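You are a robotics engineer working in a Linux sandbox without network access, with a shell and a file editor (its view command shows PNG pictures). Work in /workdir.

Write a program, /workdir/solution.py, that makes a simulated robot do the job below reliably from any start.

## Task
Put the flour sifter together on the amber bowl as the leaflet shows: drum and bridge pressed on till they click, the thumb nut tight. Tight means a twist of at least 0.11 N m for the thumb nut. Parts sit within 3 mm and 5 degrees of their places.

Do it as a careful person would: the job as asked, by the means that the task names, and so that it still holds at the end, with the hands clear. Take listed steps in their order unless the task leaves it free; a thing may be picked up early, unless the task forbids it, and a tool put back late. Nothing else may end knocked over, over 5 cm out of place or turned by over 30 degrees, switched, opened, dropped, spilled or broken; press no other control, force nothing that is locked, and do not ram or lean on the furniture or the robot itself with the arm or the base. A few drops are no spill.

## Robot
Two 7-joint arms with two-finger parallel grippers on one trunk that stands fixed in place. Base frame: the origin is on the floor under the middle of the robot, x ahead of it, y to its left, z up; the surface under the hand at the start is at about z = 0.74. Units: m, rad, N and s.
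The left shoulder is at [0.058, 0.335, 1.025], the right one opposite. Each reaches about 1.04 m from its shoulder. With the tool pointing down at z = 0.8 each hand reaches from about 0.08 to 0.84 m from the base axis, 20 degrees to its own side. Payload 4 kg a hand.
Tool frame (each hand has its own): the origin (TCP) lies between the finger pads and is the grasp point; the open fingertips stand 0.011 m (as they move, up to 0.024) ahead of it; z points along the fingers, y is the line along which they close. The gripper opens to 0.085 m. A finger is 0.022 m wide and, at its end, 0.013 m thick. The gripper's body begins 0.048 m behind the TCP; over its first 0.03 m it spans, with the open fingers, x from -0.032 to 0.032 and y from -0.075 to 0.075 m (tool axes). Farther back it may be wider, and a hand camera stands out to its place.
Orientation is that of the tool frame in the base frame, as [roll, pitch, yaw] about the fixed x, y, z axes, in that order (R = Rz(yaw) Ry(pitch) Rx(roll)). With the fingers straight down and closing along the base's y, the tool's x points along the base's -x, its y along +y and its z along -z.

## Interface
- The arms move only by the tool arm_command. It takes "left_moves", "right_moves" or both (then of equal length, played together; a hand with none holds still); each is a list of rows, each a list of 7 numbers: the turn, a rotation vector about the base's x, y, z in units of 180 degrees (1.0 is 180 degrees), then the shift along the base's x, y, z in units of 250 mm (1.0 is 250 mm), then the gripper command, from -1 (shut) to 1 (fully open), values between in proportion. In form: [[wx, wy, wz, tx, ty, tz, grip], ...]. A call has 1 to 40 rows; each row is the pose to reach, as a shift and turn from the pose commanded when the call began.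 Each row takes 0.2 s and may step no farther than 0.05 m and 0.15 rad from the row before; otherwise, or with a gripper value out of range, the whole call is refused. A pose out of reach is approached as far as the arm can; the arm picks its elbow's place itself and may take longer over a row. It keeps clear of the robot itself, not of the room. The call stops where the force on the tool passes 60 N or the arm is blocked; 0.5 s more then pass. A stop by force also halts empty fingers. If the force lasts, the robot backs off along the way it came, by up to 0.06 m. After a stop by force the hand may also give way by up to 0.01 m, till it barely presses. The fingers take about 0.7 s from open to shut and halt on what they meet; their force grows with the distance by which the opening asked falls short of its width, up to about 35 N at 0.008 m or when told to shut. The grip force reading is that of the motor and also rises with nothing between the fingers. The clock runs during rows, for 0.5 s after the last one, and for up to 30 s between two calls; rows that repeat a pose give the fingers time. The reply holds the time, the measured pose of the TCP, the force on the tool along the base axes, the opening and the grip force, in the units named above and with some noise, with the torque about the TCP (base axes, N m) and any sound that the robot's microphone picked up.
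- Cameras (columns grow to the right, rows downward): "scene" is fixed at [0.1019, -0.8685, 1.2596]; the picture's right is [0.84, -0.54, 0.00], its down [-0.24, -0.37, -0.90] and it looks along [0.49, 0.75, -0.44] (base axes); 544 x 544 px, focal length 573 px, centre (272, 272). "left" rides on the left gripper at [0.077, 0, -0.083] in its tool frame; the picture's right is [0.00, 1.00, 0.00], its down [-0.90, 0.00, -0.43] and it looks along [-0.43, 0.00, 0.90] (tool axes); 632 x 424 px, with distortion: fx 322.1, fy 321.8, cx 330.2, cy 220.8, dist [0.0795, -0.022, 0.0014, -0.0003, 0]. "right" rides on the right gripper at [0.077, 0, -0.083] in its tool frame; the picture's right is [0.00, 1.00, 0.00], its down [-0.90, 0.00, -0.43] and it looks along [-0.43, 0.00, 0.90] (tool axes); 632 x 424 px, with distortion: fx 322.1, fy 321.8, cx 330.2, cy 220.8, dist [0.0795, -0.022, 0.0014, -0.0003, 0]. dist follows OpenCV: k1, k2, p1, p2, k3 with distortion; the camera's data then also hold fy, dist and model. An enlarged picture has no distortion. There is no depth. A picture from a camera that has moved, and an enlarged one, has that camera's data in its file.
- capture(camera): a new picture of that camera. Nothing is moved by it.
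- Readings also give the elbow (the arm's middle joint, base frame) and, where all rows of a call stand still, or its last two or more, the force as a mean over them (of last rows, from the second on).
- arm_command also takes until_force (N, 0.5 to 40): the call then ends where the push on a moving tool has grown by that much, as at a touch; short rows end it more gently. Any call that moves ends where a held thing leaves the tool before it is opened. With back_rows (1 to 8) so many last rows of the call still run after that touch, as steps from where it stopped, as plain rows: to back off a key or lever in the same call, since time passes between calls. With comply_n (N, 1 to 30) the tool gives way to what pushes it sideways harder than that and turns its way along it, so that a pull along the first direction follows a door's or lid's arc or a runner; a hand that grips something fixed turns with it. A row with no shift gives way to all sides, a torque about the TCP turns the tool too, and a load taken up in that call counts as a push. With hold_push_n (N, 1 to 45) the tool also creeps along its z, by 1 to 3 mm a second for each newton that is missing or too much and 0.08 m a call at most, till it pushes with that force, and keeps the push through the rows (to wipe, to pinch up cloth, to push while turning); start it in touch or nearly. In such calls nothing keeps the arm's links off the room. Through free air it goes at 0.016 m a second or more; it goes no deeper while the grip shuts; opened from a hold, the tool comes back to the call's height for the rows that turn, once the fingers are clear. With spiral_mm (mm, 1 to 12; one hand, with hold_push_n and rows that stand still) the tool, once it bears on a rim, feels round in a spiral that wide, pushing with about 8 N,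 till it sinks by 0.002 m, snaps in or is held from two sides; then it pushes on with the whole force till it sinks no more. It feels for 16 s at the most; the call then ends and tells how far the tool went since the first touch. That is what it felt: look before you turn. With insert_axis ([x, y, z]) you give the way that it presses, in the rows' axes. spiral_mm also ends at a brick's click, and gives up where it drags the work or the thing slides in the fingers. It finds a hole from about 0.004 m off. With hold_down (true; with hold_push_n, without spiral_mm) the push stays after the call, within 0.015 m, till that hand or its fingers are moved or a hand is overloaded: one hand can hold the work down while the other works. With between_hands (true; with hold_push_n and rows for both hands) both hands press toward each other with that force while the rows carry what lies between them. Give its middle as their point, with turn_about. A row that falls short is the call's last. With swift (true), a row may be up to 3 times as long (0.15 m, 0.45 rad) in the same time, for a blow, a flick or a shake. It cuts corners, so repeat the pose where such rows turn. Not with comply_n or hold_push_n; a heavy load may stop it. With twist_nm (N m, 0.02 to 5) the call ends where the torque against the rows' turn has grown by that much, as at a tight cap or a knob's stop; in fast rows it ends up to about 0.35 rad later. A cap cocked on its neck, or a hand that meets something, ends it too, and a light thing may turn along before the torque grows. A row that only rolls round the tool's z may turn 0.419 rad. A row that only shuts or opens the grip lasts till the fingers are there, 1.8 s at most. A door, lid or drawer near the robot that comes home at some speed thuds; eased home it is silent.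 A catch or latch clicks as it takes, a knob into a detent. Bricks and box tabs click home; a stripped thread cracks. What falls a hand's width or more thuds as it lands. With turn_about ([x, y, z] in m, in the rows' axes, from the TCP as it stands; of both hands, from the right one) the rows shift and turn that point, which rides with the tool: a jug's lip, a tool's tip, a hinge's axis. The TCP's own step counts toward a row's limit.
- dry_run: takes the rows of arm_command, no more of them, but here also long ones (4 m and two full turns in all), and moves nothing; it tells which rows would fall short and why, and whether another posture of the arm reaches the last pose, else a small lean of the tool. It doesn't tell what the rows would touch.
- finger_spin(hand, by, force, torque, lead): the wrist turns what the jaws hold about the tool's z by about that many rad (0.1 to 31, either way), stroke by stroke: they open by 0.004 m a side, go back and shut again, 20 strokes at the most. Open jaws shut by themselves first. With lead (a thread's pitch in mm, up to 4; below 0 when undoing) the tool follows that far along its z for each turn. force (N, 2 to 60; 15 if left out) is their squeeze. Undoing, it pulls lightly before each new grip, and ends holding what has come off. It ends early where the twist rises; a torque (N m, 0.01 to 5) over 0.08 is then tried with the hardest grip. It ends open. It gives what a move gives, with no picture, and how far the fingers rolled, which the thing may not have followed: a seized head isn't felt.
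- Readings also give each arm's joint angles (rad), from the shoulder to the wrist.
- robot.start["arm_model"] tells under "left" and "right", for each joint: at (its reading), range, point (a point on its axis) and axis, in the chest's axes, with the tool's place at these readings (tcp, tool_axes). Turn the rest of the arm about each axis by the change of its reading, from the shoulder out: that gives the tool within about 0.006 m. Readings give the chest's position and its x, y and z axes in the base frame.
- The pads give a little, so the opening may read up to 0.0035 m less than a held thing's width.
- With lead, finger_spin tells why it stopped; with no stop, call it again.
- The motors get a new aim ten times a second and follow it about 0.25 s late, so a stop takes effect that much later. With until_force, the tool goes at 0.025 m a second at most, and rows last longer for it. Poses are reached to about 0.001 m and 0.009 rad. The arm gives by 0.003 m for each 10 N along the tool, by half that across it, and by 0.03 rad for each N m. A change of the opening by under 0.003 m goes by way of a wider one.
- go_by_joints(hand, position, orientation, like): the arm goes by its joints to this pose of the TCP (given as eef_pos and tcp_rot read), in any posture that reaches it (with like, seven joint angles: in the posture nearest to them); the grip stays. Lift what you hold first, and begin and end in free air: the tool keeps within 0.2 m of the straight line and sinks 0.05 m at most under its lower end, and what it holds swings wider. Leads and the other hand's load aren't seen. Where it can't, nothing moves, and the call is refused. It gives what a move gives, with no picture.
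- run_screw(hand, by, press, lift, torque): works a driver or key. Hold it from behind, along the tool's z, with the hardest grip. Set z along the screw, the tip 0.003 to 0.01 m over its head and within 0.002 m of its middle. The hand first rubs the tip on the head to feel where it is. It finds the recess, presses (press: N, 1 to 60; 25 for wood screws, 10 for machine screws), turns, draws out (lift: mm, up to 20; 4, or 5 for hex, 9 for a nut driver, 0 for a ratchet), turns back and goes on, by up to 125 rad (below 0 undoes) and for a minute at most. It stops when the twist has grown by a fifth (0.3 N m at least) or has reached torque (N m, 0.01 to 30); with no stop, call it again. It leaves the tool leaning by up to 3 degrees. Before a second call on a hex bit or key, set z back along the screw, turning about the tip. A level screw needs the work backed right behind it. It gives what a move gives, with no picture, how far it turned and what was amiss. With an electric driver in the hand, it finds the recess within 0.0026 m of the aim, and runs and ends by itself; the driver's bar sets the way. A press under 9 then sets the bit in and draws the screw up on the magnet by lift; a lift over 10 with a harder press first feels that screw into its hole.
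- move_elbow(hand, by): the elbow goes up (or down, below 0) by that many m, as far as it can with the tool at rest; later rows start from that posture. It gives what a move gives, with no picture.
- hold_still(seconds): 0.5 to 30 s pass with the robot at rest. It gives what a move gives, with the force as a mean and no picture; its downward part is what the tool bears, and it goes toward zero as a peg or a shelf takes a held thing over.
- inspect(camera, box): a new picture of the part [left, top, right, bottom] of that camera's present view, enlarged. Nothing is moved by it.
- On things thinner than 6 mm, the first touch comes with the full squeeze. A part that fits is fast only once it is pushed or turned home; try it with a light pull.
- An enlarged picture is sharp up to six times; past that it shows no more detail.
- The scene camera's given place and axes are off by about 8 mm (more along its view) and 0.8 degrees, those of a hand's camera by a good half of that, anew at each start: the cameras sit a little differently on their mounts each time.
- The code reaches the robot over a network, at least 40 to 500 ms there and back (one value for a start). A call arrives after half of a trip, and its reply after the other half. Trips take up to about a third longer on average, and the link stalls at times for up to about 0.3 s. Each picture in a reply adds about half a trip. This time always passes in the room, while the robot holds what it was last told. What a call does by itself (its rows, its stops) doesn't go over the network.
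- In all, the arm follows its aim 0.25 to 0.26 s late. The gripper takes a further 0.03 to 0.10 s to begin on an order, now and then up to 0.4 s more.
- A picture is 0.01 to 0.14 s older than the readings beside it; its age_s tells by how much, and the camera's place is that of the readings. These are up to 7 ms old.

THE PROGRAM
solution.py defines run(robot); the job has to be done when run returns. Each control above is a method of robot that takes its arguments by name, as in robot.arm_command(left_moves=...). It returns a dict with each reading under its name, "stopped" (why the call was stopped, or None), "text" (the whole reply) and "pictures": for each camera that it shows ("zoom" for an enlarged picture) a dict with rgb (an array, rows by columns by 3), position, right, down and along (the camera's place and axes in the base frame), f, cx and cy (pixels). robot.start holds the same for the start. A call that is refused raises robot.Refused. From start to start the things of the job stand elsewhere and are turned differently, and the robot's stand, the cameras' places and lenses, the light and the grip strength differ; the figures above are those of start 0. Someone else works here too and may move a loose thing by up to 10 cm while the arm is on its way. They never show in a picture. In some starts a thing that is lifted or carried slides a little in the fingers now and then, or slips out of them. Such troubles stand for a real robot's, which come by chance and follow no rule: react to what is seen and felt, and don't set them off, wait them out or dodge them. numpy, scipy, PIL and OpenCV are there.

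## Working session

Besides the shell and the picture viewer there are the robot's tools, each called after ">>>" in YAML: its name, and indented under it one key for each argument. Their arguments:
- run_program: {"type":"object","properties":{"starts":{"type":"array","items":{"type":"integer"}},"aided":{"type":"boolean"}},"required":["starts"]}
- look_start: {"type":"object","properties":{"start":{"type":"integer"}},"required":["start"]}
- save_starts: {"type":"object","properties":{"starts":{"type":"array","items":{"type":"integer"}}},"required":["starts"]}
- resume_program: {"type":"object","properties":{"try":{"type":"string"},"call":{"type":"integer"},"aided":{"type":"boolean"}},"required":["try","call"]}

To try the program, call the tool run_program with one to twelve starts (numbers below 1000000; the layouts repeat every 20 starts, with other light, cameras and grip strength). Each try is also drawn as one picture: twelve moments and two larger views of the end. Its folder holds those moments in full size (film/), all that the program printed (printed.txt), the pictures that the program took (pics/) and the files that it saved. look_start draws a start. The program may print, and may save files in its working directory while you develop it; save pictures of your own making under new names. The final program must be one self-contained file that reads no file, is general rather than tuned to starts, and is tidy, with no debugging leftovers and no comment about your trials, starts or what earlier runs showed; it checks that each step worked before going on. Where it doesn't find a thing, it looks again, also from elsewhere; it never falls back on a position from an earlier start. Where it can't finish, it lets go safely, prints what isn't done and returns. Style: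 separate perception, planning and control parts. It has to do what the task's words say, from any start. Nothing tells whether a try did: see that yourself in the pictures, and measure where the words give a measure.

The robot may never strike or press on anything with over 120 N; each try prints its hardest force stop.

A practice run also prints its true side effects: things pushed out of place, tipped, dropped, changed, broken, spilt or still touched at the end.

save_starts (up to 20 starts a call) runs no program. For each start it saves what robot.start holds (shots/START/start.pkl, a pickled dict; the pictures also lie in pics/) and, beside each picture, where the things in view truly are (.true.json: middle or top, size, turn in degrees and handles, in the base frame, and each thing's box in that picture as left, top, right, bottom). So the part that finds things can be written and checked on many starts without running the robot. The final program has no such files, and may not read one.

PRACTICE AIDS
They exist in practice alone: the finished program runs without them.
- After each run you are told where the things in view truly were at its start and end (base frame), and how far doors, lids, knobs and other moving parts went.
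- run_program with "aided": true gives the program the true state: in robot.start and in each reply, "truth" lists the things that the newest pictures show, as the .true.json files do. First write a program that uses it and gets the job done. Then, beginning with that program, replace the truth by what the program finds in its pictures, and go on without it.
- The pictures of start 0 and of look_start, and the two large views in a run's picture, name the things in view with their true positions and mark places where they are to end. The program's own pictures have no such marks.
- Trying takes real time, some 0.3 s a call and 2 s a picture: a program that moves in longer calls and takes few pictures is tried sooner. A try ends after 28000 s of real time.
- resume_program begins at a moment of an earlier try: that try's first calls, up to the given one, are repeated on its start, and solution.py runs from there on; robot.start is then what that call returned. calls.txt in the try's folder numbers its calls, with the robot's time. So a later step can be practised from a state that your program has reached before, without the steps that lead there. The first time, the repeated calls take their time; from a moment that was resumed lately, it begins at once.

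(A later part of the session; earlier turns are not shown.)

```bash
cd /workdir/dev; cl() { sed 's/arm_co //;s/: the force on the tool changed.*got/ TOUCH/;s/out of reach, approached as far as the arm can/SHORT/;s/(1 is at the shoulder)//' | cut -c1-${1:-220}; }; for s in 511 513; do echo == $s; awk '/crank is not to be seen/{f=1} f' ../runs/035_start$s/out.txt | awk '/>> survey/{f=1} f' | grep -v "truth" | awk '{print} /Setback/{exit}' | cl; done; echo == 509; grep -B8 "Setback in lay" ../runs/035_start509/out.txt | cl; echo == 512; awk '/grasp crank/{n++} n>=4' ../runs/035_start512/out.txt | grep -E ">>|finger|TRUE" | cl
```

```text
== 511
>> survey {'crank': [412, -187, 752], 'thumb': [585, -447, 744], 'bowl': [577, -86, 741], 'colla': [577, -86, 791], 'mesh ': [577, -86, 804], 'drum': [577, -86, 807], 'paddl': [577, -86, 808], 'bridg': [577, -86, 855], '
  option left 55.4 [ 50.  19.  30. -58.  58.  76.]
  option right 53.4 [ 50.  19.  30. -58.  58.  76.]
>> grasp crank right
  c350 t592 r 8  p[346.9 -61.  957.4] f[0.6, 0.0, 0.2] w54.6 q[ 1.9  0.6  1.1  1.8  0.1  1.  -0.9] 
  c351 t593 r 2  p[347.  -61.1 957.3] f[1.1, 0.7, 0.4] w36.4 q[ 1.9  0.6  1.1  1.8  0.1  1.  -0.9] 
    fit#271 crank v[81] at[ 411.9 -187.1  750.6] yaw89.6 tilt92.2 d[ 0.2  0.  -1.   0.7 -0.1  0. ] sup0.99 col0.68
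  c353 t596 r 8  p[ 442.5 -135.   957.5] f[0.0, 0.3, -0.2] w36.4 q[ 0.8  0.6  0.7  1.4 -0.4  1.5 -0. ] 
  c354 t605 r 40 {'until_force': 4} p[ 442.4 -134.7  832.4] f[-0.3, -0.4, 0.1] w36.4 q[ 0.8  0.8  0.7  1.6 -0.6  1.3  0.1] 
    fit#272 crank v[82] at[ 411.3 -187.3  751.3] yaw89.9 tilt92.4 d[-0.6 -0.2  0.7  0.2  0.2  0.2] sup0.97 col0.73
    fit#273 crank v[81, 82] at[ 411.7 -187.1  751.8] yaw89.6 tilt92.2 d[ 0.5  0.2  0.5  0.2 -0.2 -0.3] sup0.94 col0.70
  c356 t606 r 2  p[ 443.1 -137.9  832.5] f[0.8, 0.4, 0.1] w36.4 q[ 0.8  0.8  0.7  1.6 -0.6  1.3  0.1] 
  c357 t608 r 21 {'until_force': 4} p[ 443.1 -137.8  814.4] f[-0.1, 0.3, 1.1] w36.4 q[ 0.8  0.8  0.7  1.6 -0.6  1.2  0.1] | stopped in row 9 (right hand) TOUCH
>> Setback: the right hand met something on its way down.
== 513
>> survey {'crank': [420, -250, 754], 'thumb': [560, -346, 744], 'bowl': [589, 13, 740], 'colla': [589, 13, 790], 'mesh ': [589, 13, 803], 'drum': [589, 13, 806], 'paddl': [589, 13, 806], 'bridg': [589, 13, 854], 'tray':
  option left 16.4 [ 50.  19.  30. -58. -58. -76.]
  option right 24.3 [ 50.  19.  30. -58.  58.  76.]
  c375 t691 r 8  p[ 368.3 -560.8 1001. ] f[-0.3, -0.4, 0.2] w54.5 q[-1.3  0.3 -0.8  1.7  0.3  1.2  0.4] 
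   DRY left hand would fall short: row 18, 19, 20, 21, 22, 23, 24, 25, 26, 27 (row 18: joint 4 at its end ; short by 0.003 m and 0.052 rad; another posture of the arm reaches the last p
>> grasp crank left
  c379 t697 l 24  p[ 456.  -136.9  976.3] f[0.1, -0.2, 0.3] w46.2 q[ 0.7  0.7  0.2  1.1 -0.6  1.3  2.5] 
  c380 t698 l 1  p[ 457.4 -138.  1003.2] f[0.3, 0.2, -0.9] w46.2 q[ 0.7  0.7  0.2  1.1 -0.6  1.4  2.4] 
  c381 t700 go_by_ l  {'hand': 'left', 'position': [0.46528787535044513, -0.18864104617806335, 1.0023627812150435], 'orientation': [-2.771529271509778, -0.35163667408797616, 3.1415822685037704], 'like': [0, 0.5, 0, 1.5, 
  c382 t701 l 2  p[ 465.9 -187.9  973.4] f[0.8, 0.1, -0.5] w46.2 q[ 0.6  0.9 -0.1  0.8 -0.4  1.5  2.4] 
  c383 t702 l 2  p[ 465.8 -188.   973.7] f[0.4, -0.4, 0.6] w36.2 q[ 0.6  0.9 -0.1  0.8 -0.4  1.5  2.4] 
    fit#251 crank v[87] at[ 420.8 -251.   752.4] yaw-83.0 tilt92.0 d[ 0.6 -1.3 -1.2  1.4 -1.3 -0. ] sup0.98 col0.65
  c385 t705 l 7  p[ 396.5 -304.4  976.1] f[-0.1, 0.6, 0.1] w36.2 q[1.2 1.2 0.3 0.  0.  1.8 1.9] 
  c386 t714 l 40 {'until_force': 4} p[ 396.3 -305.2  832.5] f[0.0, 0.0, 0.2] w36.2 q[ 1.3  1.2  0.4  0.6 -0.1  1.3  1.9] 
    fit#252 crank v[88] at[ 421.6 -249.2  753.6] yaw-82.7 tilt92.6 d[ 0.8  1.8  1.2 -0.6 -0.6  0.3] sup0.98 col0.89
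    fit#253 crank v[87, 88] at[ 420.8 -249.6  754.3] yaw-83.1 tilt92.0 d[-0.8 -0.3  0.7 -0.5  0.5 -0.4] sup0.91 col0.67
  c388 t716 l 2  p[ 396.5 -303.1  832.1] f[0.1, 0.4, -0.9] w36.2 q[ 1.3  1.2  0.4  0.7 -0.1  1.3  1.9] 
  c389 t721 l 20 {'until_force': 4} p[ 395.2 -303.9  772.2] f[0.5, 0.2, 0.5] w36.2 q[ 1.3  1.2  0.4  0.7 -0.1  1.2  1.9] 
  c390 t722 l 2  p[ 395.3 -304.   773.4] f[-0.2, -0.5, 0.8] w18.0 q[ 1.3  1.2  0.4  0.7 -0.1  1.2  1.9] 
  c391 t724 l 4  p[ 398.2 -303.6  788.8] f[0.4, 0.9, -0.8] w18.0 q[ 1.3  1.2  0.4  0.7 -0.1  1.2  1.9] 
    fit#254 crank v[89] at[ 423.8 -250.4  770.4] yaw-83.1 tilt92.2 d[ 0.2 -1.2  0.7  0.4 -0.1 -0.1] sup0.95 col0.67
    fit#255 crank v[89] at[ 423.4 -250.6  770.7] yaw-83.0 tilt92.1 d[-0.2 -1.4  1.   0.6  0.   0. ] sup0.99 col0.62
>> in hand [-0.3  -1.27 -0.68 -0.33 -0.17  0.2 ]
  c393 t729 l 31  p[ 398.3 -293.8  961.3] f[-0.1, 0.2, -0.2] w18.0 q[ 1.2  1.2  0.5  0.  -0.2  1.8  1.7] | left hand SHORT: row 11 (row 11: joint 4 at its end ; short by 0.003 m and 0.122 rad)
  c394 t730 l 3  p[ 398.2 -292.3  969.8] f[0.2, 0.5, -0.1] w18.0 q[ 1.2  1.2  0.5  0.  -0.2  1.9  1.7] | left hand SHORT: row 1 (row 1: joint 4 at its end ; short by 0.009 m and 0.0 rad)
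>> Setback: the left arm finds no way.
== 509
    fit#310 thumb nut v[79, 80] at[ 357.7 -251.8  755.8] yaw-138.2 tilt95.7 d[ 4.3 -0.3  0.8 -4.1 -3.9 -1.6] sup0.28 col0.83
    fit#311 thumb nut v[79, 80] at[ 345.9 -256.5  758.6] yaw131.7 tilt89.1 d[-5.9 -2.5  3.6  0.4 -0.8 28.6] sup0.50 col0.90
  option left 34.9 [  0.  17.  17. -58. -58. -76.]
  option right 80.2 [  0.  17.  17. -58.  58.  76.]
  c364 t623 r 8  p[ 369.9 -559.9  997.6] f[-0.5, 0.2, -0.5] w35.6 q[-0.2  0.3  0.6  1.8 -0.2  1.2  0.8] 
>> grasp thumb nut left
  c367 t629 l 26  p[ 288.3 -244.6  952.4] f[0.2, -0.5, -0.1] w37.9 q[ 1.4  0.8 -0.1  1.1  0.6  1.3 -2.5] | left hand SHORT: row 22 (row 22: the arm would meet the other arm; short by 0.022 m and 0.035 rad)
  c368 t630 l 2  p[ 289.  -243.6 1000.7] f[0.6, -0.1, 0.0] w37.9 q[ 1.4  0.7 -0.1  1.   0.6  1.4 -2.4] 
>> Setback in lay the left arm finds no way
== 512
>> grasp crank right
>> in hand [ 0.3  -0.55 -0.02  0.04 -0.12  0.22]
>> in hand [-0.54 -0.32 -0.05  0.04 -0.1  -0.17]
>> seated [ 1.12 -0.04  0.22 -0.07  0.19 -0.05]
>> checked crank [ 0.    0.    0.91 -3.13  1.67 -0.05]
   TRUE crank [0.367, 0.026, 0.894] 90.0 4 [0.873, 0.915]
>> grasp thumb nut right
>> face right 90 [90]
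>> in hand [-0.31  0.71 -0.09 -0.05  0.01 -0.17]
>> seated [ 151.68 -386.61 -124.53   20.5    14.78 -103.49]
>> grasp thumb nut right
>> face right 0 [0]
>> in hand [-0.3  -0.23  0.08 -0.08  0.02 -0.  ]
>> in hand [-0.09  0.53 -0.03 -0.08  0.03  0.  ]
>> seated [-0.03  0.52 -0.55 -0.22  0.1  -0.11]
>> checked thumb nut [ 0.    0.   -0.21  0.29  0.08 -0.  ]
   TRUE thumb nut [0.367, 0.001, 0.901] 28.0 0 [0.894, 0.908]
>> grasp thumb nut right
  c472 t918 finger r  {'hand': 'right', 'by': 25, 'force': 15, 'torque': 0.17, 'lead': 1.0} p[364.4   2.3 920.6] f[1.2, 0.1, -0.2] w39.7 q[ 1.6  0.8  1.3  1.7 -0.8  1.3 -3.1] | hardest press of base, trunk or arm so far:
  c473 t979 finger r  {'hand': 'right', 'by': 25, 'force': 15, 'torque': 0.17, 'lead': 1.0} p[362.6   2.2 919.5] f[-0.6, -0.6, 0.8] w38.7 q[ 1.6  0.8  1.3  1.7 -0.8  1.3 -3.1] | hardest press of base, trunk or arm so far
  c474 t1039 finger r  {'hand': 'right', 'by': 25, 'force': 15, 'torque': 0.17, 'lead': 1.0} p[362.    0.7 918.6] f[-0.1, -0.9, 0.5] w38.7 q[ 1.6  0.8  1.3  1.7 -0.8  1.3 -3.1] | hardest press of base, trunk or arm so fa
  c475 t1060 finger r  {'hand': 'right', 'by': 25, 'force': 15, 'torque': 0.17, 'lead': 1.0} p[361.3   1.7 918.7] f[-0.3, 0.6, -0.2] w38.7 q[ 1.2  0.5  0.5  1.7 -0.3  1.  -0.7] | hardest press of base, trunk or arm so fa
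>> checked thumb nut [ 0.    0.   -5.59  0.03 -0.09  0.  ]
   TRUE thumb nut [0.363, 0.0, 0.895] 17.0 1 [0.888, 0.902]
>> final {'bowl': (96.0, 0), 'colla': (-92.0, 0), 'mesh ': (57.0, 0), 'paddl': (-97.0, 1), 'crank': (83.0, 1), 'drum': (178.0, 0), 'bridg': (178.0, 0), 'thumb': (17.0, 1)}
>> cpu 119 MB 339
```

```bash
cd /workdir; ls dev dev/src; wc -l dev/src/*; cat dev/build.sh
```

```text
dev:
a.txt
b.txt
ba.py
build.sh
cal1.py
dims.py
e1.py
e10.py
e11.py
e12.py
e13.py
e14.py
e2.py
e3.py
e4.py
e5.py
e6.py
e7.py
e8.py
e9.py
ed.py
geo9c.pkl
hi.py
hook.py
lib0.py
m9.pkl
mont.py
o.sh
prof.py
res.py
sm.py
src
src_030
t_ba.py
t_cal.py
t_cond.py
t_face.py
t_face2.py
t_face3.py
t_nut.py
t_nut2.py
t_search.py
t_survey.py
t_tip.py
t_tip2.py
tl.py
truth20.py

dev/src:
0_head.py
1_geometry.py
2_perception.py
3_planning.py
4_control.py
5_job.py
   17 dev/src/0_head.py
  289 dev/src/1_geometry.py
  404 dev/src/2_perception.py
  267 dev/src/3_planning.py
  181 dev/src/4_control.py
  526 dev/src/5_job.py
 1684 total
#!/bin/bash
cd /workdir
case "$1" in
 final) cat dev/src/*.py > solution.py;;
 dev) cat dev/src/*.py dev/hook.py > solution.py;;
 *) cat dev/src/*.py dev/$1.py dev/hook.py > solution.py;;
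esac
python3 -m py_compile solution.py && wc -l solution.py
```

```bash
cd /workdir; cat dev/src/5_job.py
```

```text
# ======================================================================================
# The job
# ======================================================================================

# seat: height of the part's foot over that of its base. slack: how far above that it may stop
# when it has gone in. latch: which latch takes it, counted from the bottom (0 for none).
Step = namedtuple("Step", "part base seat slack latch")
STEPS = [Step(COLLAR, BOWL, 50 * MM, 2.5 * MM, 0),
         Step(MESH, COLLAR, 12.7 * MM, 2.5 * MM, 0),
         Step(DRUM, COLLAR, 16 * MM, 6 * MM, 1),
         Step(PADDLE, DRUM, 0.2 * MM, 3 * MM, 0),
         Step(BRIDGE, DRUM, 47.5 * MM, 4.5 * MM, 2),
         Step(CRANK, BRIDGE, 23.3 * MM, 3 * MM, 0),
         Step(NUT, BRIDGE, 40 * MM, 2.2 * MM, 0)]
BENCH_HALF_SIZE = 0.23, 0.72
HOVER = 35 * MM
NUT_TRAVEL = 6.1 * MM
TIGHT = 0.17
CRANK_PLAY = 5.5 * DEG  # each way, on the paddle's square

# Each: y of the spot looked at, and the camera's swing sideways and outward.
SWEEP = [(0.36, 0.35, -0.2), (0.36, 0, 0.25), (0.3, -0.6, 0), (0.03, 0.3, 0.1)]
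# Each: distance, yaw, swing sideways and outward, and the offset from the picture's middle.
CALIBRATION_VIEWS = [(0.42, 0, 0, 0.1, 0), (0.24, 1.7, 0.45, 0, 0), (0.34, 1.7, 0, 0, 0.14),
                     (0.26, 0, 0.45, 0, 0.11), (0.26, 0, -0.45, 0, -0.11),
                     (0.34, -1.7, 0, 0, -0.14), (0.24, -1.7, -0.45, 0, 0)]


class Bench:
    """What is known of the things on the table, and the arms' ways about it and of looking at it."""

    def __init__(self, robot):
        self.rig = Rig(robot)
        self.arms = [Arm(self.rig, side) for side in ("left", "right")]
        self.loose = {step.part: None for step in STEPS}
        self.stack, self.trays = {BOWL: None}, []
        self.parked, self.calibrated, self.surveys = set(), set(), 0
        self.depth = 0.5  # x of the trays' middle

    @property
    def back(self):
        return self.depth + TRAY.points[:, 0].max()

    def things(self, without=None):
        listed = [*self.loose.items(), *self.stack.items(), *((TRAY, pose) for pose in self.trays)]
        return [(shape, pose) for shape, pose in listed if shape is not without]

    def found(self, without):
        return [(shape, pose) for shape, pose in self.things(without) if pose is not None]

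    def hiding(self, shape, pose):
        """The things that may hide parts of a shape at this pose."""
        return [(other, at) for other, at in self.found(shape)
                if other not in (TRAY, BOWL) and apart(at, pose) < 0.14]

    def other(self, arm):
        return self.arms[arm is self.arms[0]]

    def shift_stack(self, member, pose):
        """Take it that the whole stack has gone with this member of it."""
        old = self.stack[member]
        spin = wrap(yaw_of(pose) - yaw_of(old), member.period) if member.period else 0.0
        change = upright(place_of(pose), spin) @ shift(*-place_of(old))
        self.stack = {shape: change @ at for shape, at in self.stack.items()}

    def follow_turn(self, member, views):
        """Note how a member of the stack that turns freely is turned now."""
        pose = self.stack[member]
        fit = fit_shape(member, pose, views, (1, 1, 1, 1.5, 3, 10), others=self.hiding(member, pose))
        if fit.support > 0.5:
            self.stack[member] = upright(place_of(pose), yaw_of(fit.pose))

    def fly(self, arm, end):
        part, hang, girth, step = None, 0.055, 0.1, 0.04
        if arm.load:
            part, held, step = arm.load.part, arm.load.pose, 0.025
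            lean = max(np.hypot(*tool[:2, 2]) for tool in (arm.pose, end))
            hang = held[2, 3] + leeway(part, held)
            girth = np.hypot(*held[:2, 3]) + part.radius + 0.15 * lean
        if not arm.move(*route(arm.pose, end, self.things(part), hang, girth), step=step):
            level = skyline(self.things(part), end[None, :3, 3], 2.0) + hang + 0.05
            arm.rise(max(level - arm.pose[2, 3], 0), step)
            if not arm.untangle(shift(z=max(level - end[2, 3], 0)) @ end):
                raise Setback(f"the {arm.side} arm finds no way")
            arm.move(end, step=step)

    def park(self, arm):
        if arm not in self.parked:
            rest = upright((0.37, 0.56 * arm.sign, 1.0), np.pi) @ DOWN
            self.fly(arm, rest)
            if arm.tangled:
                arm.untangle(rest)
            self.parked.add(arm)

    def travel(self, arm, end):
        self.park(self.other(arm))
        self.parked.discard(arm)
        self.fly(arm, end)

    def look(self, arm, target, *wish):
        self.park(self.other(arm))
        tools = rank_views(arm.posture, self.things(), self.back, np.asarray(target), *wish)
        self.travel(arm, next(filter(arm.reaches, (tools[k * k] for k in range(9))), tools[0]))

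    def look_closely(self, arm, target, distance, points):
        """Enlarged views of these points round a target, from two sides."""
        yaw, views = heading(arm.pose), []
        for sideways in (0.4, -0.4):
            self.look(arm, target, distance, yaw, sideways)
            views.append(arm.picture(points))
        return views

    def glance(self, arm, shape, guess, spread):
        """One enlarged view of a thing from where the hand is, and the thing's pose in it."""
        view = arm.picture(frame_points(shape, guess, 0.012))
        fit = fit_shape(shape, guess, [view], spread, others=self.hiding(shape, guess))
        if not trusted(fit):
            raise Setback(f"the {shape.name} is not where it was")
        return view, fit.pose

    def sweep(self, arm):
        """Whole pictures of an arm's half of the table, from other places each time."""
        x, views = self.depth + (0.02, -0.03, 0.06)[self.surveys % 3], []
        for y, sideways, outward in SWEEP:
            self.look(arm, (x, y * arm.sign, TABLE), 0.42, np.pi, sideways * arm.sign, outward)
            views.append(arm.picture())
        return views

    def find_tray(self, arm, views):
        return next(search_shape(TRAY, views, (0.5, 0.33 * arm.sign), 0.2, TABLE))

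    def calibrate(self, arm, views):
        """Find how a hand's camera sits, by looking at one blue ring from many sides."""
        ring, pose = find_ring(views, (self.depth, 0.25 * arm.sign), (0.26, 0.43))
        facing = np.arctan2(*(place_of(pose) - arm.shoulder)[1::-1]) + np.pi
        close_ups = []
        for distance, yaw, *wish in CALIBRATION_VIEWS:
            self.look(arm, carry(pose, (0, 0, 0.7 * ring.height)), distance, facing + yaw, *wish)
            close_ups.append(arm.picture(frame_points(ring, pose, 0.025)))
        mount = find_mount(ring, pose, close_ups)
        if mount is None:
            raise Setback(f"the {ring.name} did not stay still for the {arm.side} camera")
        arm.mount = mount
        for view in views:
            view.mount = mount
        self.calibrated.add(arm)

    def examine(self, part, guess, floor):
        """The fit of a small part in close views of a place where it may have fallen."""
        middle = carry(guess, part.middle)
        views = self.look_closely(self.arms[int(middle[1] < 0)], middle, 0.24,
                                  frame_points(part, guess, 0.035))
        return find_fallen(part, views, middle, floor)

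    def find(self, shape, last, views, floor):
        """A thing's pose in the views: near where it was last, else anywhere; None if not seen."""
        fits = [] if last is None else [fit_loose(shape, last, views, self.hiding(shape, last))]
        if not fits or merit(fits[0]) < CLEAR_FIT:
            fits += find_standing(shape, views, (self.depth, 0), BENCH_HALF_SIZE, floor)
        for rough in sorted(fits, key=merit, reverse=True)[:5]:
            if shape in TIPPED and max(map(merit, fits)) < CLEAR_FIT:
                fits.append(self.examine(shape, rough.pose, floor))
        best = max(fits, key=merit)
        return best.pose if trusted(best) else None

    def survey(self):
        """Look over the whole table with both hands and note where everything is."""
        views = []
        for arm in self.arms:
            own = self.sweep(arm)
            if not self.calibrated:
                guess, self.depth = self.depth, self.find_tray(arm, own)[0, 3]
                if abs(self.depth - guess) > 0.03:
                    own += self.sweep(arm)
            if arm not in self.calibrated:
                self.calibrate(arm, own)
            views += own
        self.surveys += 1
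        self.trays = [self.find_tray(arm, views) for arm in self.arms]
        self.depth = np.mean([tray[0, 3] for tray in self.trays])
        widest = next(shape for shape in (DRUM, COLLAR, BOWL) if shape in self.stack)
        last = self.stack[widest]
        pose = self.find(widest, last, views, TABLE if last is None else last[2, 3])
        if pose is None:
            raise Setback(f"the {widest.name} is not to be seen")
        if last is None:
            self.stack[BOWL] = upright(place_of(pose))
        else:
            self.shift_stack(widest, pose)
        for part, last in self.loose.items():
            self.loose[part] = self.find(part, last, views, TABLE + 2 * MM)


class Job:
    """The leaflet's steps."""

    def __init__(self, robot):
        self.bench = Bench(robot)
        self.rig = self.bench.rig

    def goals(self, step):
        """The poses that a part may have on the stack.

        The handle faces the nearer arm, which is to turn the nut; the crank, opposite the handle,
        then faces the free hand.
        """
        stack, part = self.bench.stack, step.part
        if part is DRUM:
            yaws = [np.pi if stack[COLLAR][1, 3] < 0.025 else 0.0]
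        elif part is CRANK:
            away = yaw_of(stack[DRUM]) - np.pi / 2
            yaws = [away + wrap(yaw_of(stack[PADDLE]) - away, np.pi / 2)]
        elif part.period:
            yaws = yaw_of(stack[DRUM]) + np.arange(0, 6.2, part.period)
        else:
            yaws = np.array(ALL_ROUND) * DEG
        return [upright(place_of(stack[step.base]) + (0, 0, step.seat), yaw) for yaw in yaws]

    def top(self):
        return max(pose[2, 3] + shape.height for shape, pose in self.bench.stack.items())

    def sits(self, step, pose):
        """Whether a part at this pose has gone into its place, fastened or not."""
        goal = self.goals(step)[0]
        lowest = -3 * MM - NUT_TRAVEL * (step.part is NUT)
        return (pose is not None and apart(pose, goal) < 8 * MM
                and lowest < pose[2, 3] - goal[2, 3] < step.slack + 1.5 * MM
                and tilt_of(pose) < (13 if step.part is CRANK else 5) * DEG)

    def plan(self, arms, part, pose, grasps, goals):
        """The arm, grasp and goal that suit a part best."""
        bench, options = self.bench, []
        hover = min(self.top() + HOVER - goals[0][2, 3], 0.1)
        for arm in arms:
            rated = rate_grasps(grasps, pose, goals, hover, arm.posture, bench.found(part),
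                                bench.back)
            remote = 5 * np.linalg.norm(arm.shoulder - place_of(pose))
            options += [(cost + remote, arm, grasp, goal) for cost, grasp, goal in rated]
        options.sort(key=lambda option: option[0])
        for _, arm, grasp, goal in options[:12]:
            bench.park(bench.other(arm))
            if arm.reaches(pose @ grasp.tool, shift(z=hover) @ goal @ grasp.tool):
                return arm, grasp, goal
        return options[0][1:]

    def approach(self, arm, part, grasp):
        """Come over a part, measuring it from two sides; tells whether the grasp still suits it."""
        bench, pose = self.bench, self.bench.loose[part]
        camera_side = np.cross(place_of(pose) - arm.shoulder, (pose @ grasp.tool)[:3, 0])[2]
        bench.look(arm, carry(pose, part.middle), 0.22, heading(pose @ grasp.tool),
                   -np.copysign(0.45, camera_side))
        arm.open(grasp.opening)
        first, pose = bench.glance(arm, part, pose, doubt(pose))
        tool = pose @ grasp.tool
        bench.travel(arm, shift(z=max(arm.pose[2, 3] - tool[2, 3], 0.1)) @ tool)
        arm.descend(pose[2, 3] + part.height + 0.045)
        second, pose = bench.glance(arm, part, pose, (2.5, 2.5, 0.7, 1, 1, 2))
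        pose = fit_shape(part, pose, [first, second], (1.5, 1.5, 2, 2, 2, 1),
                         others=bench.hiding(part, pose)).pose
        if tilt_of(pose) < 2 * DEG:
            pose = upright(place_of(pose), yaw_of(pose))
        mistaken = part is NUT and wrong_way_round(pose, second)
        bench.loose[part] = pose @ END_OVER_END if mistaken else pose
        return not mistaken

    def grip(self, arm, part, grasp):
        """Grip the part under the hand, lift it a little, and see that it is in the fingers."""
        pose = self.bench.loose[part]
        tool = pose @ grasp.tool
        arm.settle(shift(z=arm.pose[2, 3] - tool[2, 3]) @ tool)
        arm.descend(tool[2, 3])
        arm.shut()
        if abs(arm.width - grasp.width) > 2.5 * MM:
            raise Setback(f"the grip on the {part.name} failed")
        arm.load = Load(part, inverse(arm.pose) @ pose, grasp)
        arm.rise(0.015, 4 * MM)
        self.measure_load(arm, arm.picture(frame_points(part, arm.pose @ arm.load.pose, 0.012)))

    def measure_load(self, arm, view):
        part = arm.load.part
        fit = fit_held(part, arm.pose @ arm.load.pose, view)
        if not arm.holding or not trusted(fit):
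            raise Setback(f"the {part.name} is not in the fingers as it was")
        arm.load = arm.load._replace(pose=inverse(arm.pose) @ fit.pose)
        if tilt_of(arm.load.grasp.tool @ arm.load.pose) > 20 * DEG:
            raise Setback(f"the {part.name} hangs askew in the fingers")

    def sight(self, arm, step, goal):
        """Over the stack, measure the held part and its base in one picture; gives the new goal."""
        bench, part = self.bench, step.part
        height = self.top() + leeway(part, arm.load.pose) - goal[2, 3]
        bench.travel(arm, shift(z=height) @ goal @ inverse(arm.load.pose))
        base = bench.stack[step.base]
        view = arm.picture(np.vstack([frame_points(part, arm.pose @ arm.load.pose, 0.01),
                                      frame_points(step.base, base, 0.006)]))
        self.measure_load(arm, view)
        hiding = [(shape, pose) for shape, pose in bench.stack.items()
                  if shape not in (step.base, BOWL)] + [(part, arm.pose @ arm.load.pose)]
        fit = fit_shape(step.base, base, [view], (3, 3, 0.6, 0, 0, 3), others=hiding)
        if fit.support < 0.5:
            raise Setback(f"the {step.base.name} is not where it was")
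        bench.shift_stack(step.base, fit.pose)
        return min(self.goals(step), key=lambda new: abs(wrap(yaw_of(new) - yaw_of(goal))))

    def insert(self, arm, step, goal):
        """Lower the held part into its place; gives that place."""
        for attempt in range(4):
            goal = self.sight(arm, step, goal)
            tool = goal @ inverse(arm.load.pose)
            arm.settle(shift(z=self.top() + 4 * MM - goal[2, 3]) @ tool, 0.5 * MM)
            arm.lower(arm.pose[2, 3] - tool[2, 3] + 4 * MM, 3)
            if attempt and arm.pose[2, 3] - tool[2, 3] > step.slack:
                arm.push(6, 3, spiral_mm=3, insert_axis=[0, 0, -1])
                arm.ease()
                arm.lower(max(arm.pose[2, 3] - tool[2, 3], 0) + 3 * MM, 3)
            if not arm.holding:
                raise Setback(f"the {step.part.name} has left the fingers")
            if arm.pose[2, 3] - tool[2, 3] < step.slack or 0 < step.latch <= self.rig.latches:
                return goal
            arm.rise(self.top() + 8 * MM - (arm.pose @ arm.load.pose)[2, 3], 3 * MM)
        raise Setback(f"the {step.part.name} does not go in")

    def press(self, arm, step, goal):
        """Press the held part on until it clicks, or until the fingers begin to slide."""
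        floor = (goal @ inverse(arm.load.pose))[2, 3] - 2.5 * MM
        for _ in range(10):
            if (self.rig.latches >= step.latch or arm.pose[2, 3] < floor
                    or arm.read("ft_force")[2] > 28):
                break
            arm.slide((0, 0, -1.5 * MM), 0.5 * MM)
        arm.ease()

    def release(self, arm):
        arm.open(arm.load.grasp.opening)
        arm.load = None
        arm.rise(0.05)

    def put_down(self, arm):
        """Set the held part down at its place among the loose things."""
        tool = self.bench.loose[arm.load.part] @ inverse(arm.load.pose)
        with suppress(Setback):
            self.bench.travel(arm, shift(z=0.025) @ tool)
        if arm.holding:
            arm.lower(arm.pose[2, 3] - tool[2, 3] + 0.01, 3)
        self.release(arm)

    def turn_up(self, part):
        """Turn a fallen part a quarter turn toward upright, and leave it on the nearer tray."""
        bench, pose = self.bench, self.bench.loose[part]
        spot = free_spot(min(bench.trays, key=lambda tray: apart(tray, pose)), bench.found(part))
        grasps, leaning, rest = quarter_turn(part, pose)
        arm, grasp, goal = self.plan(bench.arms, part, pose, grasps,
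                                     [upright(spot, yaw * DEG) @ leaning for yaw in ALL_ROUND])
        if self.approach(arm, part, grasp):
            self.grip(arm, part, grasp)
            bench.travel(arm, plumb(shift(z=0.08) @ goal @ grasp.tool))
            bench.loose[part] = goal
            self.put_down(arm)
            bench.loose[part] = goal @ inverse(leaning) @ rest
            arm.move(plumb(arm.pose))

    def fetch(self, step):
        """Get a part into the fingers, upright; gives the arm and the part's goal."""
        bench, part = self.bench, step.part
        if bench.loose[part] is None:
            raise Setback(f"the {part.name} is not to be seen")
        for _ in range(6):
            if tipped(bench.loose[part]):
                self.turn_up(part)
                continue
            arm, grasp, goal = self.plan(bench.arms, part, bench.loose[part], GRASPS[part],
                                         self.goals(step))
            if self.approach(arm, part, grasp):
                self.grip(arm, part, grasp)
                return arm, goal
        raise Setback(f"the {part.name} cannot be stood up")

    def place(self, step):
        """Fetch a part and set it in its place."""
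        arm, goal = self.fetch(step)
        goal = self.insert(arm, step, goal)
        if step.latch:
            self.press(arm, step, goal)
        self.bench.loose[step.part] = goal
        self.release(arm)

    def check(self, step):
        """See from two sides that a part sits in its place; gives the views."""
        bench, part = self.bench, step.part
        pose = bench.loose[part] = bench.stack.pop(part, bench.loose.get(part))
        arm = min(bench.arms, key=lambda arm: apart(arm.pose, pose))
        points = np.vstack([frame_points(part, pose, 0.012),
                            frame_points(step.base, bench.stack[step.base], 0.005)])
        views = bench.look_closely(arm, carry(pose, part.middle), 0.22 + part.height / 2, points)
        fit = fit_shape(part, pose, views, (2.5, 2.5, 2, 2, 3, 3), others=bench.hiding(part, pose))
        bench.loose[part] = fit.pose
        if not trusted(fit) or not self.sits(step, fit.pose):
            raise Setback(f"the {part.name} does not sit in its place")
        del bench.loose[part]
        bench.stack[part] = upright(place_of(self.goals(step)[0]), yaw_of(fit.pose))
        bench.shift_stack(part, upright((*fit.pose[:2, 3], bench.stack[part][2, 3]), yaw_of(fit.pose)))
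        for member in (PADDLE, CRANK):
            if member in bench.stack and member is not part:
                bench.follow_turn(member, views)
        return views

    def reach_down(self, arms, part, grasps, above):
        """Bring a hand to a part on the stack, this far above one of these grasps; gives its arm."""
        pose = self.bench.stack[part]
        arm, grasp, _ = self.plan(arms, part, pose, grasps, [pose])
        tool = pose @ grasp.tool
        self.bench.travel(arm, shift(z=0.04) @ tool)
        arm.open(grasp.opening)
        arm.settle(shift(z=0.03) @ tool)
        arm.descend(tool[2, 3] + above)
        return arm

    def press_home(self, step):
        """Press a part that has not clicked yet with the fingertips, at one place after another."""
        presses = PRESSES[step.part]
        for half in (presses[:len(presses) // 2], presses[len(presses) // 2:]):
            arm = self.reach_down(self.bench.arms, step.part, half, step.slack + 3 * MM)
            arm.lower(step.slack + 0.018, 34, 0.8 * MM)
            arm.rise(0.04)
            if self.rig.latches >= step.latch:
                return
        raise Setback(f"the {step.part.name} does not click")

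    def tighten(self):
        """Screw the nut tight while the other hand keeps the crank from turning.

        That leaves the crank at one end of its play, so it is then set back to the middle.
        """
        bench, stack = self.bench, self.bench.stack
        helper = max(bench.arms, key=lambda arm: arm.sign * stack[CRANK][1, 0])
        arm = self.reach_down([bench.other(helper)], NUT, NUT_HOLDS, 0)
        fork = fork_pose(stack[CRANK])
        helper.open(0.04)
        bench.parked.discard(helper)
        try:
            if (not helper.move(shift(z=0.08) @ fork @ shift(z=-0.1), fork @ shift(z=-0.04))
                    or helper.slide(place_of(fork) - place_of(helper.pose), 3 * MM, until_force=4)):
                raise Setback("the crank's knob cannot be held")
            helper.open(0.024)
            if not arm.screw(TIGHT):
                raise Setback("the thumb nut does not get tight")
            bench.shift_stack(NUT, shift(*arm.pose[:2, 3], stack[NUT][2, 3]))
            stack[NUT] = shift(z=-NUT_TRAVEL) @ stack[NUT]
            stack[CRANK] = upright(place_of(stack[CRANK]), yaw_of(stack[DRUM]) - np.pi / 2)
            stack[PADDLE] = upright(place_of(stack[PADDLE]), yaw_of(stack[CRANK]))
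            arm.rise(0.05)
            helper.open(0.02)
            for angle in (CRANK_PLAY + 2 * DEG, -2.5 * DEG):
                helper.move(fork_pose(stack[CRANK] @ turn(z=angle)), step=3 * MM)
        finally:
            helper.open(0.04)
            helper.move(helper.pose @ shift(z=-0.08))
        bench.park(helper)

    def check_nut(self, step):
        """See that the nut has gone all the way down to the crank."""
        views, stack = self.check(step), self.bench.stack
        bridge, nut = (fit_shape(part, pose, views, (2, 2, 2, 2, 2, 3),
                                 others=self.bench.hiding(part, pose)).pose for part, pose in
                       ((BRIDGE, stack[BRIDGE]), (NUT, shift(z=-NUT_TRAVEL) @ stack[NUT])))
        if abs(nut[2, 3] - bridge[2, 3] - step.seat + NUT_TRAVEL) > 2.5 * MM:
            raise Setback("the thumb nut is not down on the crank")

    def let_go(self):
        """Put back what a hand still holds, and lift the hands off."""
        for arm in self.bench.arms:
            if arm.holding:
                self.put_down(arm)
            elif arm not in self.bench.parked:
                arm.load = None
                arm.open(max(arm.opening, arm.width + 0.014))
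                arm.rise(np.clip(1.0 - arm.pose[2, 3], 0, 0.05))

    def attempt(self, step):
        """Do what is left to do of a step."""
        loose = self.bench.loose
        latched = 0 < step.latch <= self.rig.latches
        if step.part in loose and not latched and not self.sits(step, loose[step.part]):
            self.place(step)
        self.check(step)
        if self.rig.latches < step.latch:
            self.press_home(step)
            self.check(step)
        if step.part is NUT:
            self.tighten()
            self.check_nut(step)

    def complete(self, step):
        """Try a step until it is done, looking the table over anew after each setback."""
        for attempt in range(6):
            try:
                if attempt:
                    self.let_go()
                if attempt or not self.bench.surveys:
                    self.bench.survey()
                self.attempt(step)
                return True
            except Setback as setback:
                print(f"Setback: {setback}.")
        return False

    def retire(self):
        """Empty both hands and take them clear of everything."""
        for _ in range(3):
            try:
                self.let_go()
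                for arm in self.bench.arms:
                    self.bench.park(arm)
                return
            except Setback as setback:
                print(f"Setback: {setback}.")


def run(robot):
    job = Job(robot)
    left = list(dropwhile(job.complete, STEPS))
    job.retire()
    if left:
        print("Not done: fitting the", ", ".join(step.part.name for step in left))
    else:
        print("Done: the sifter is together and its thumb nut is tight.")
```

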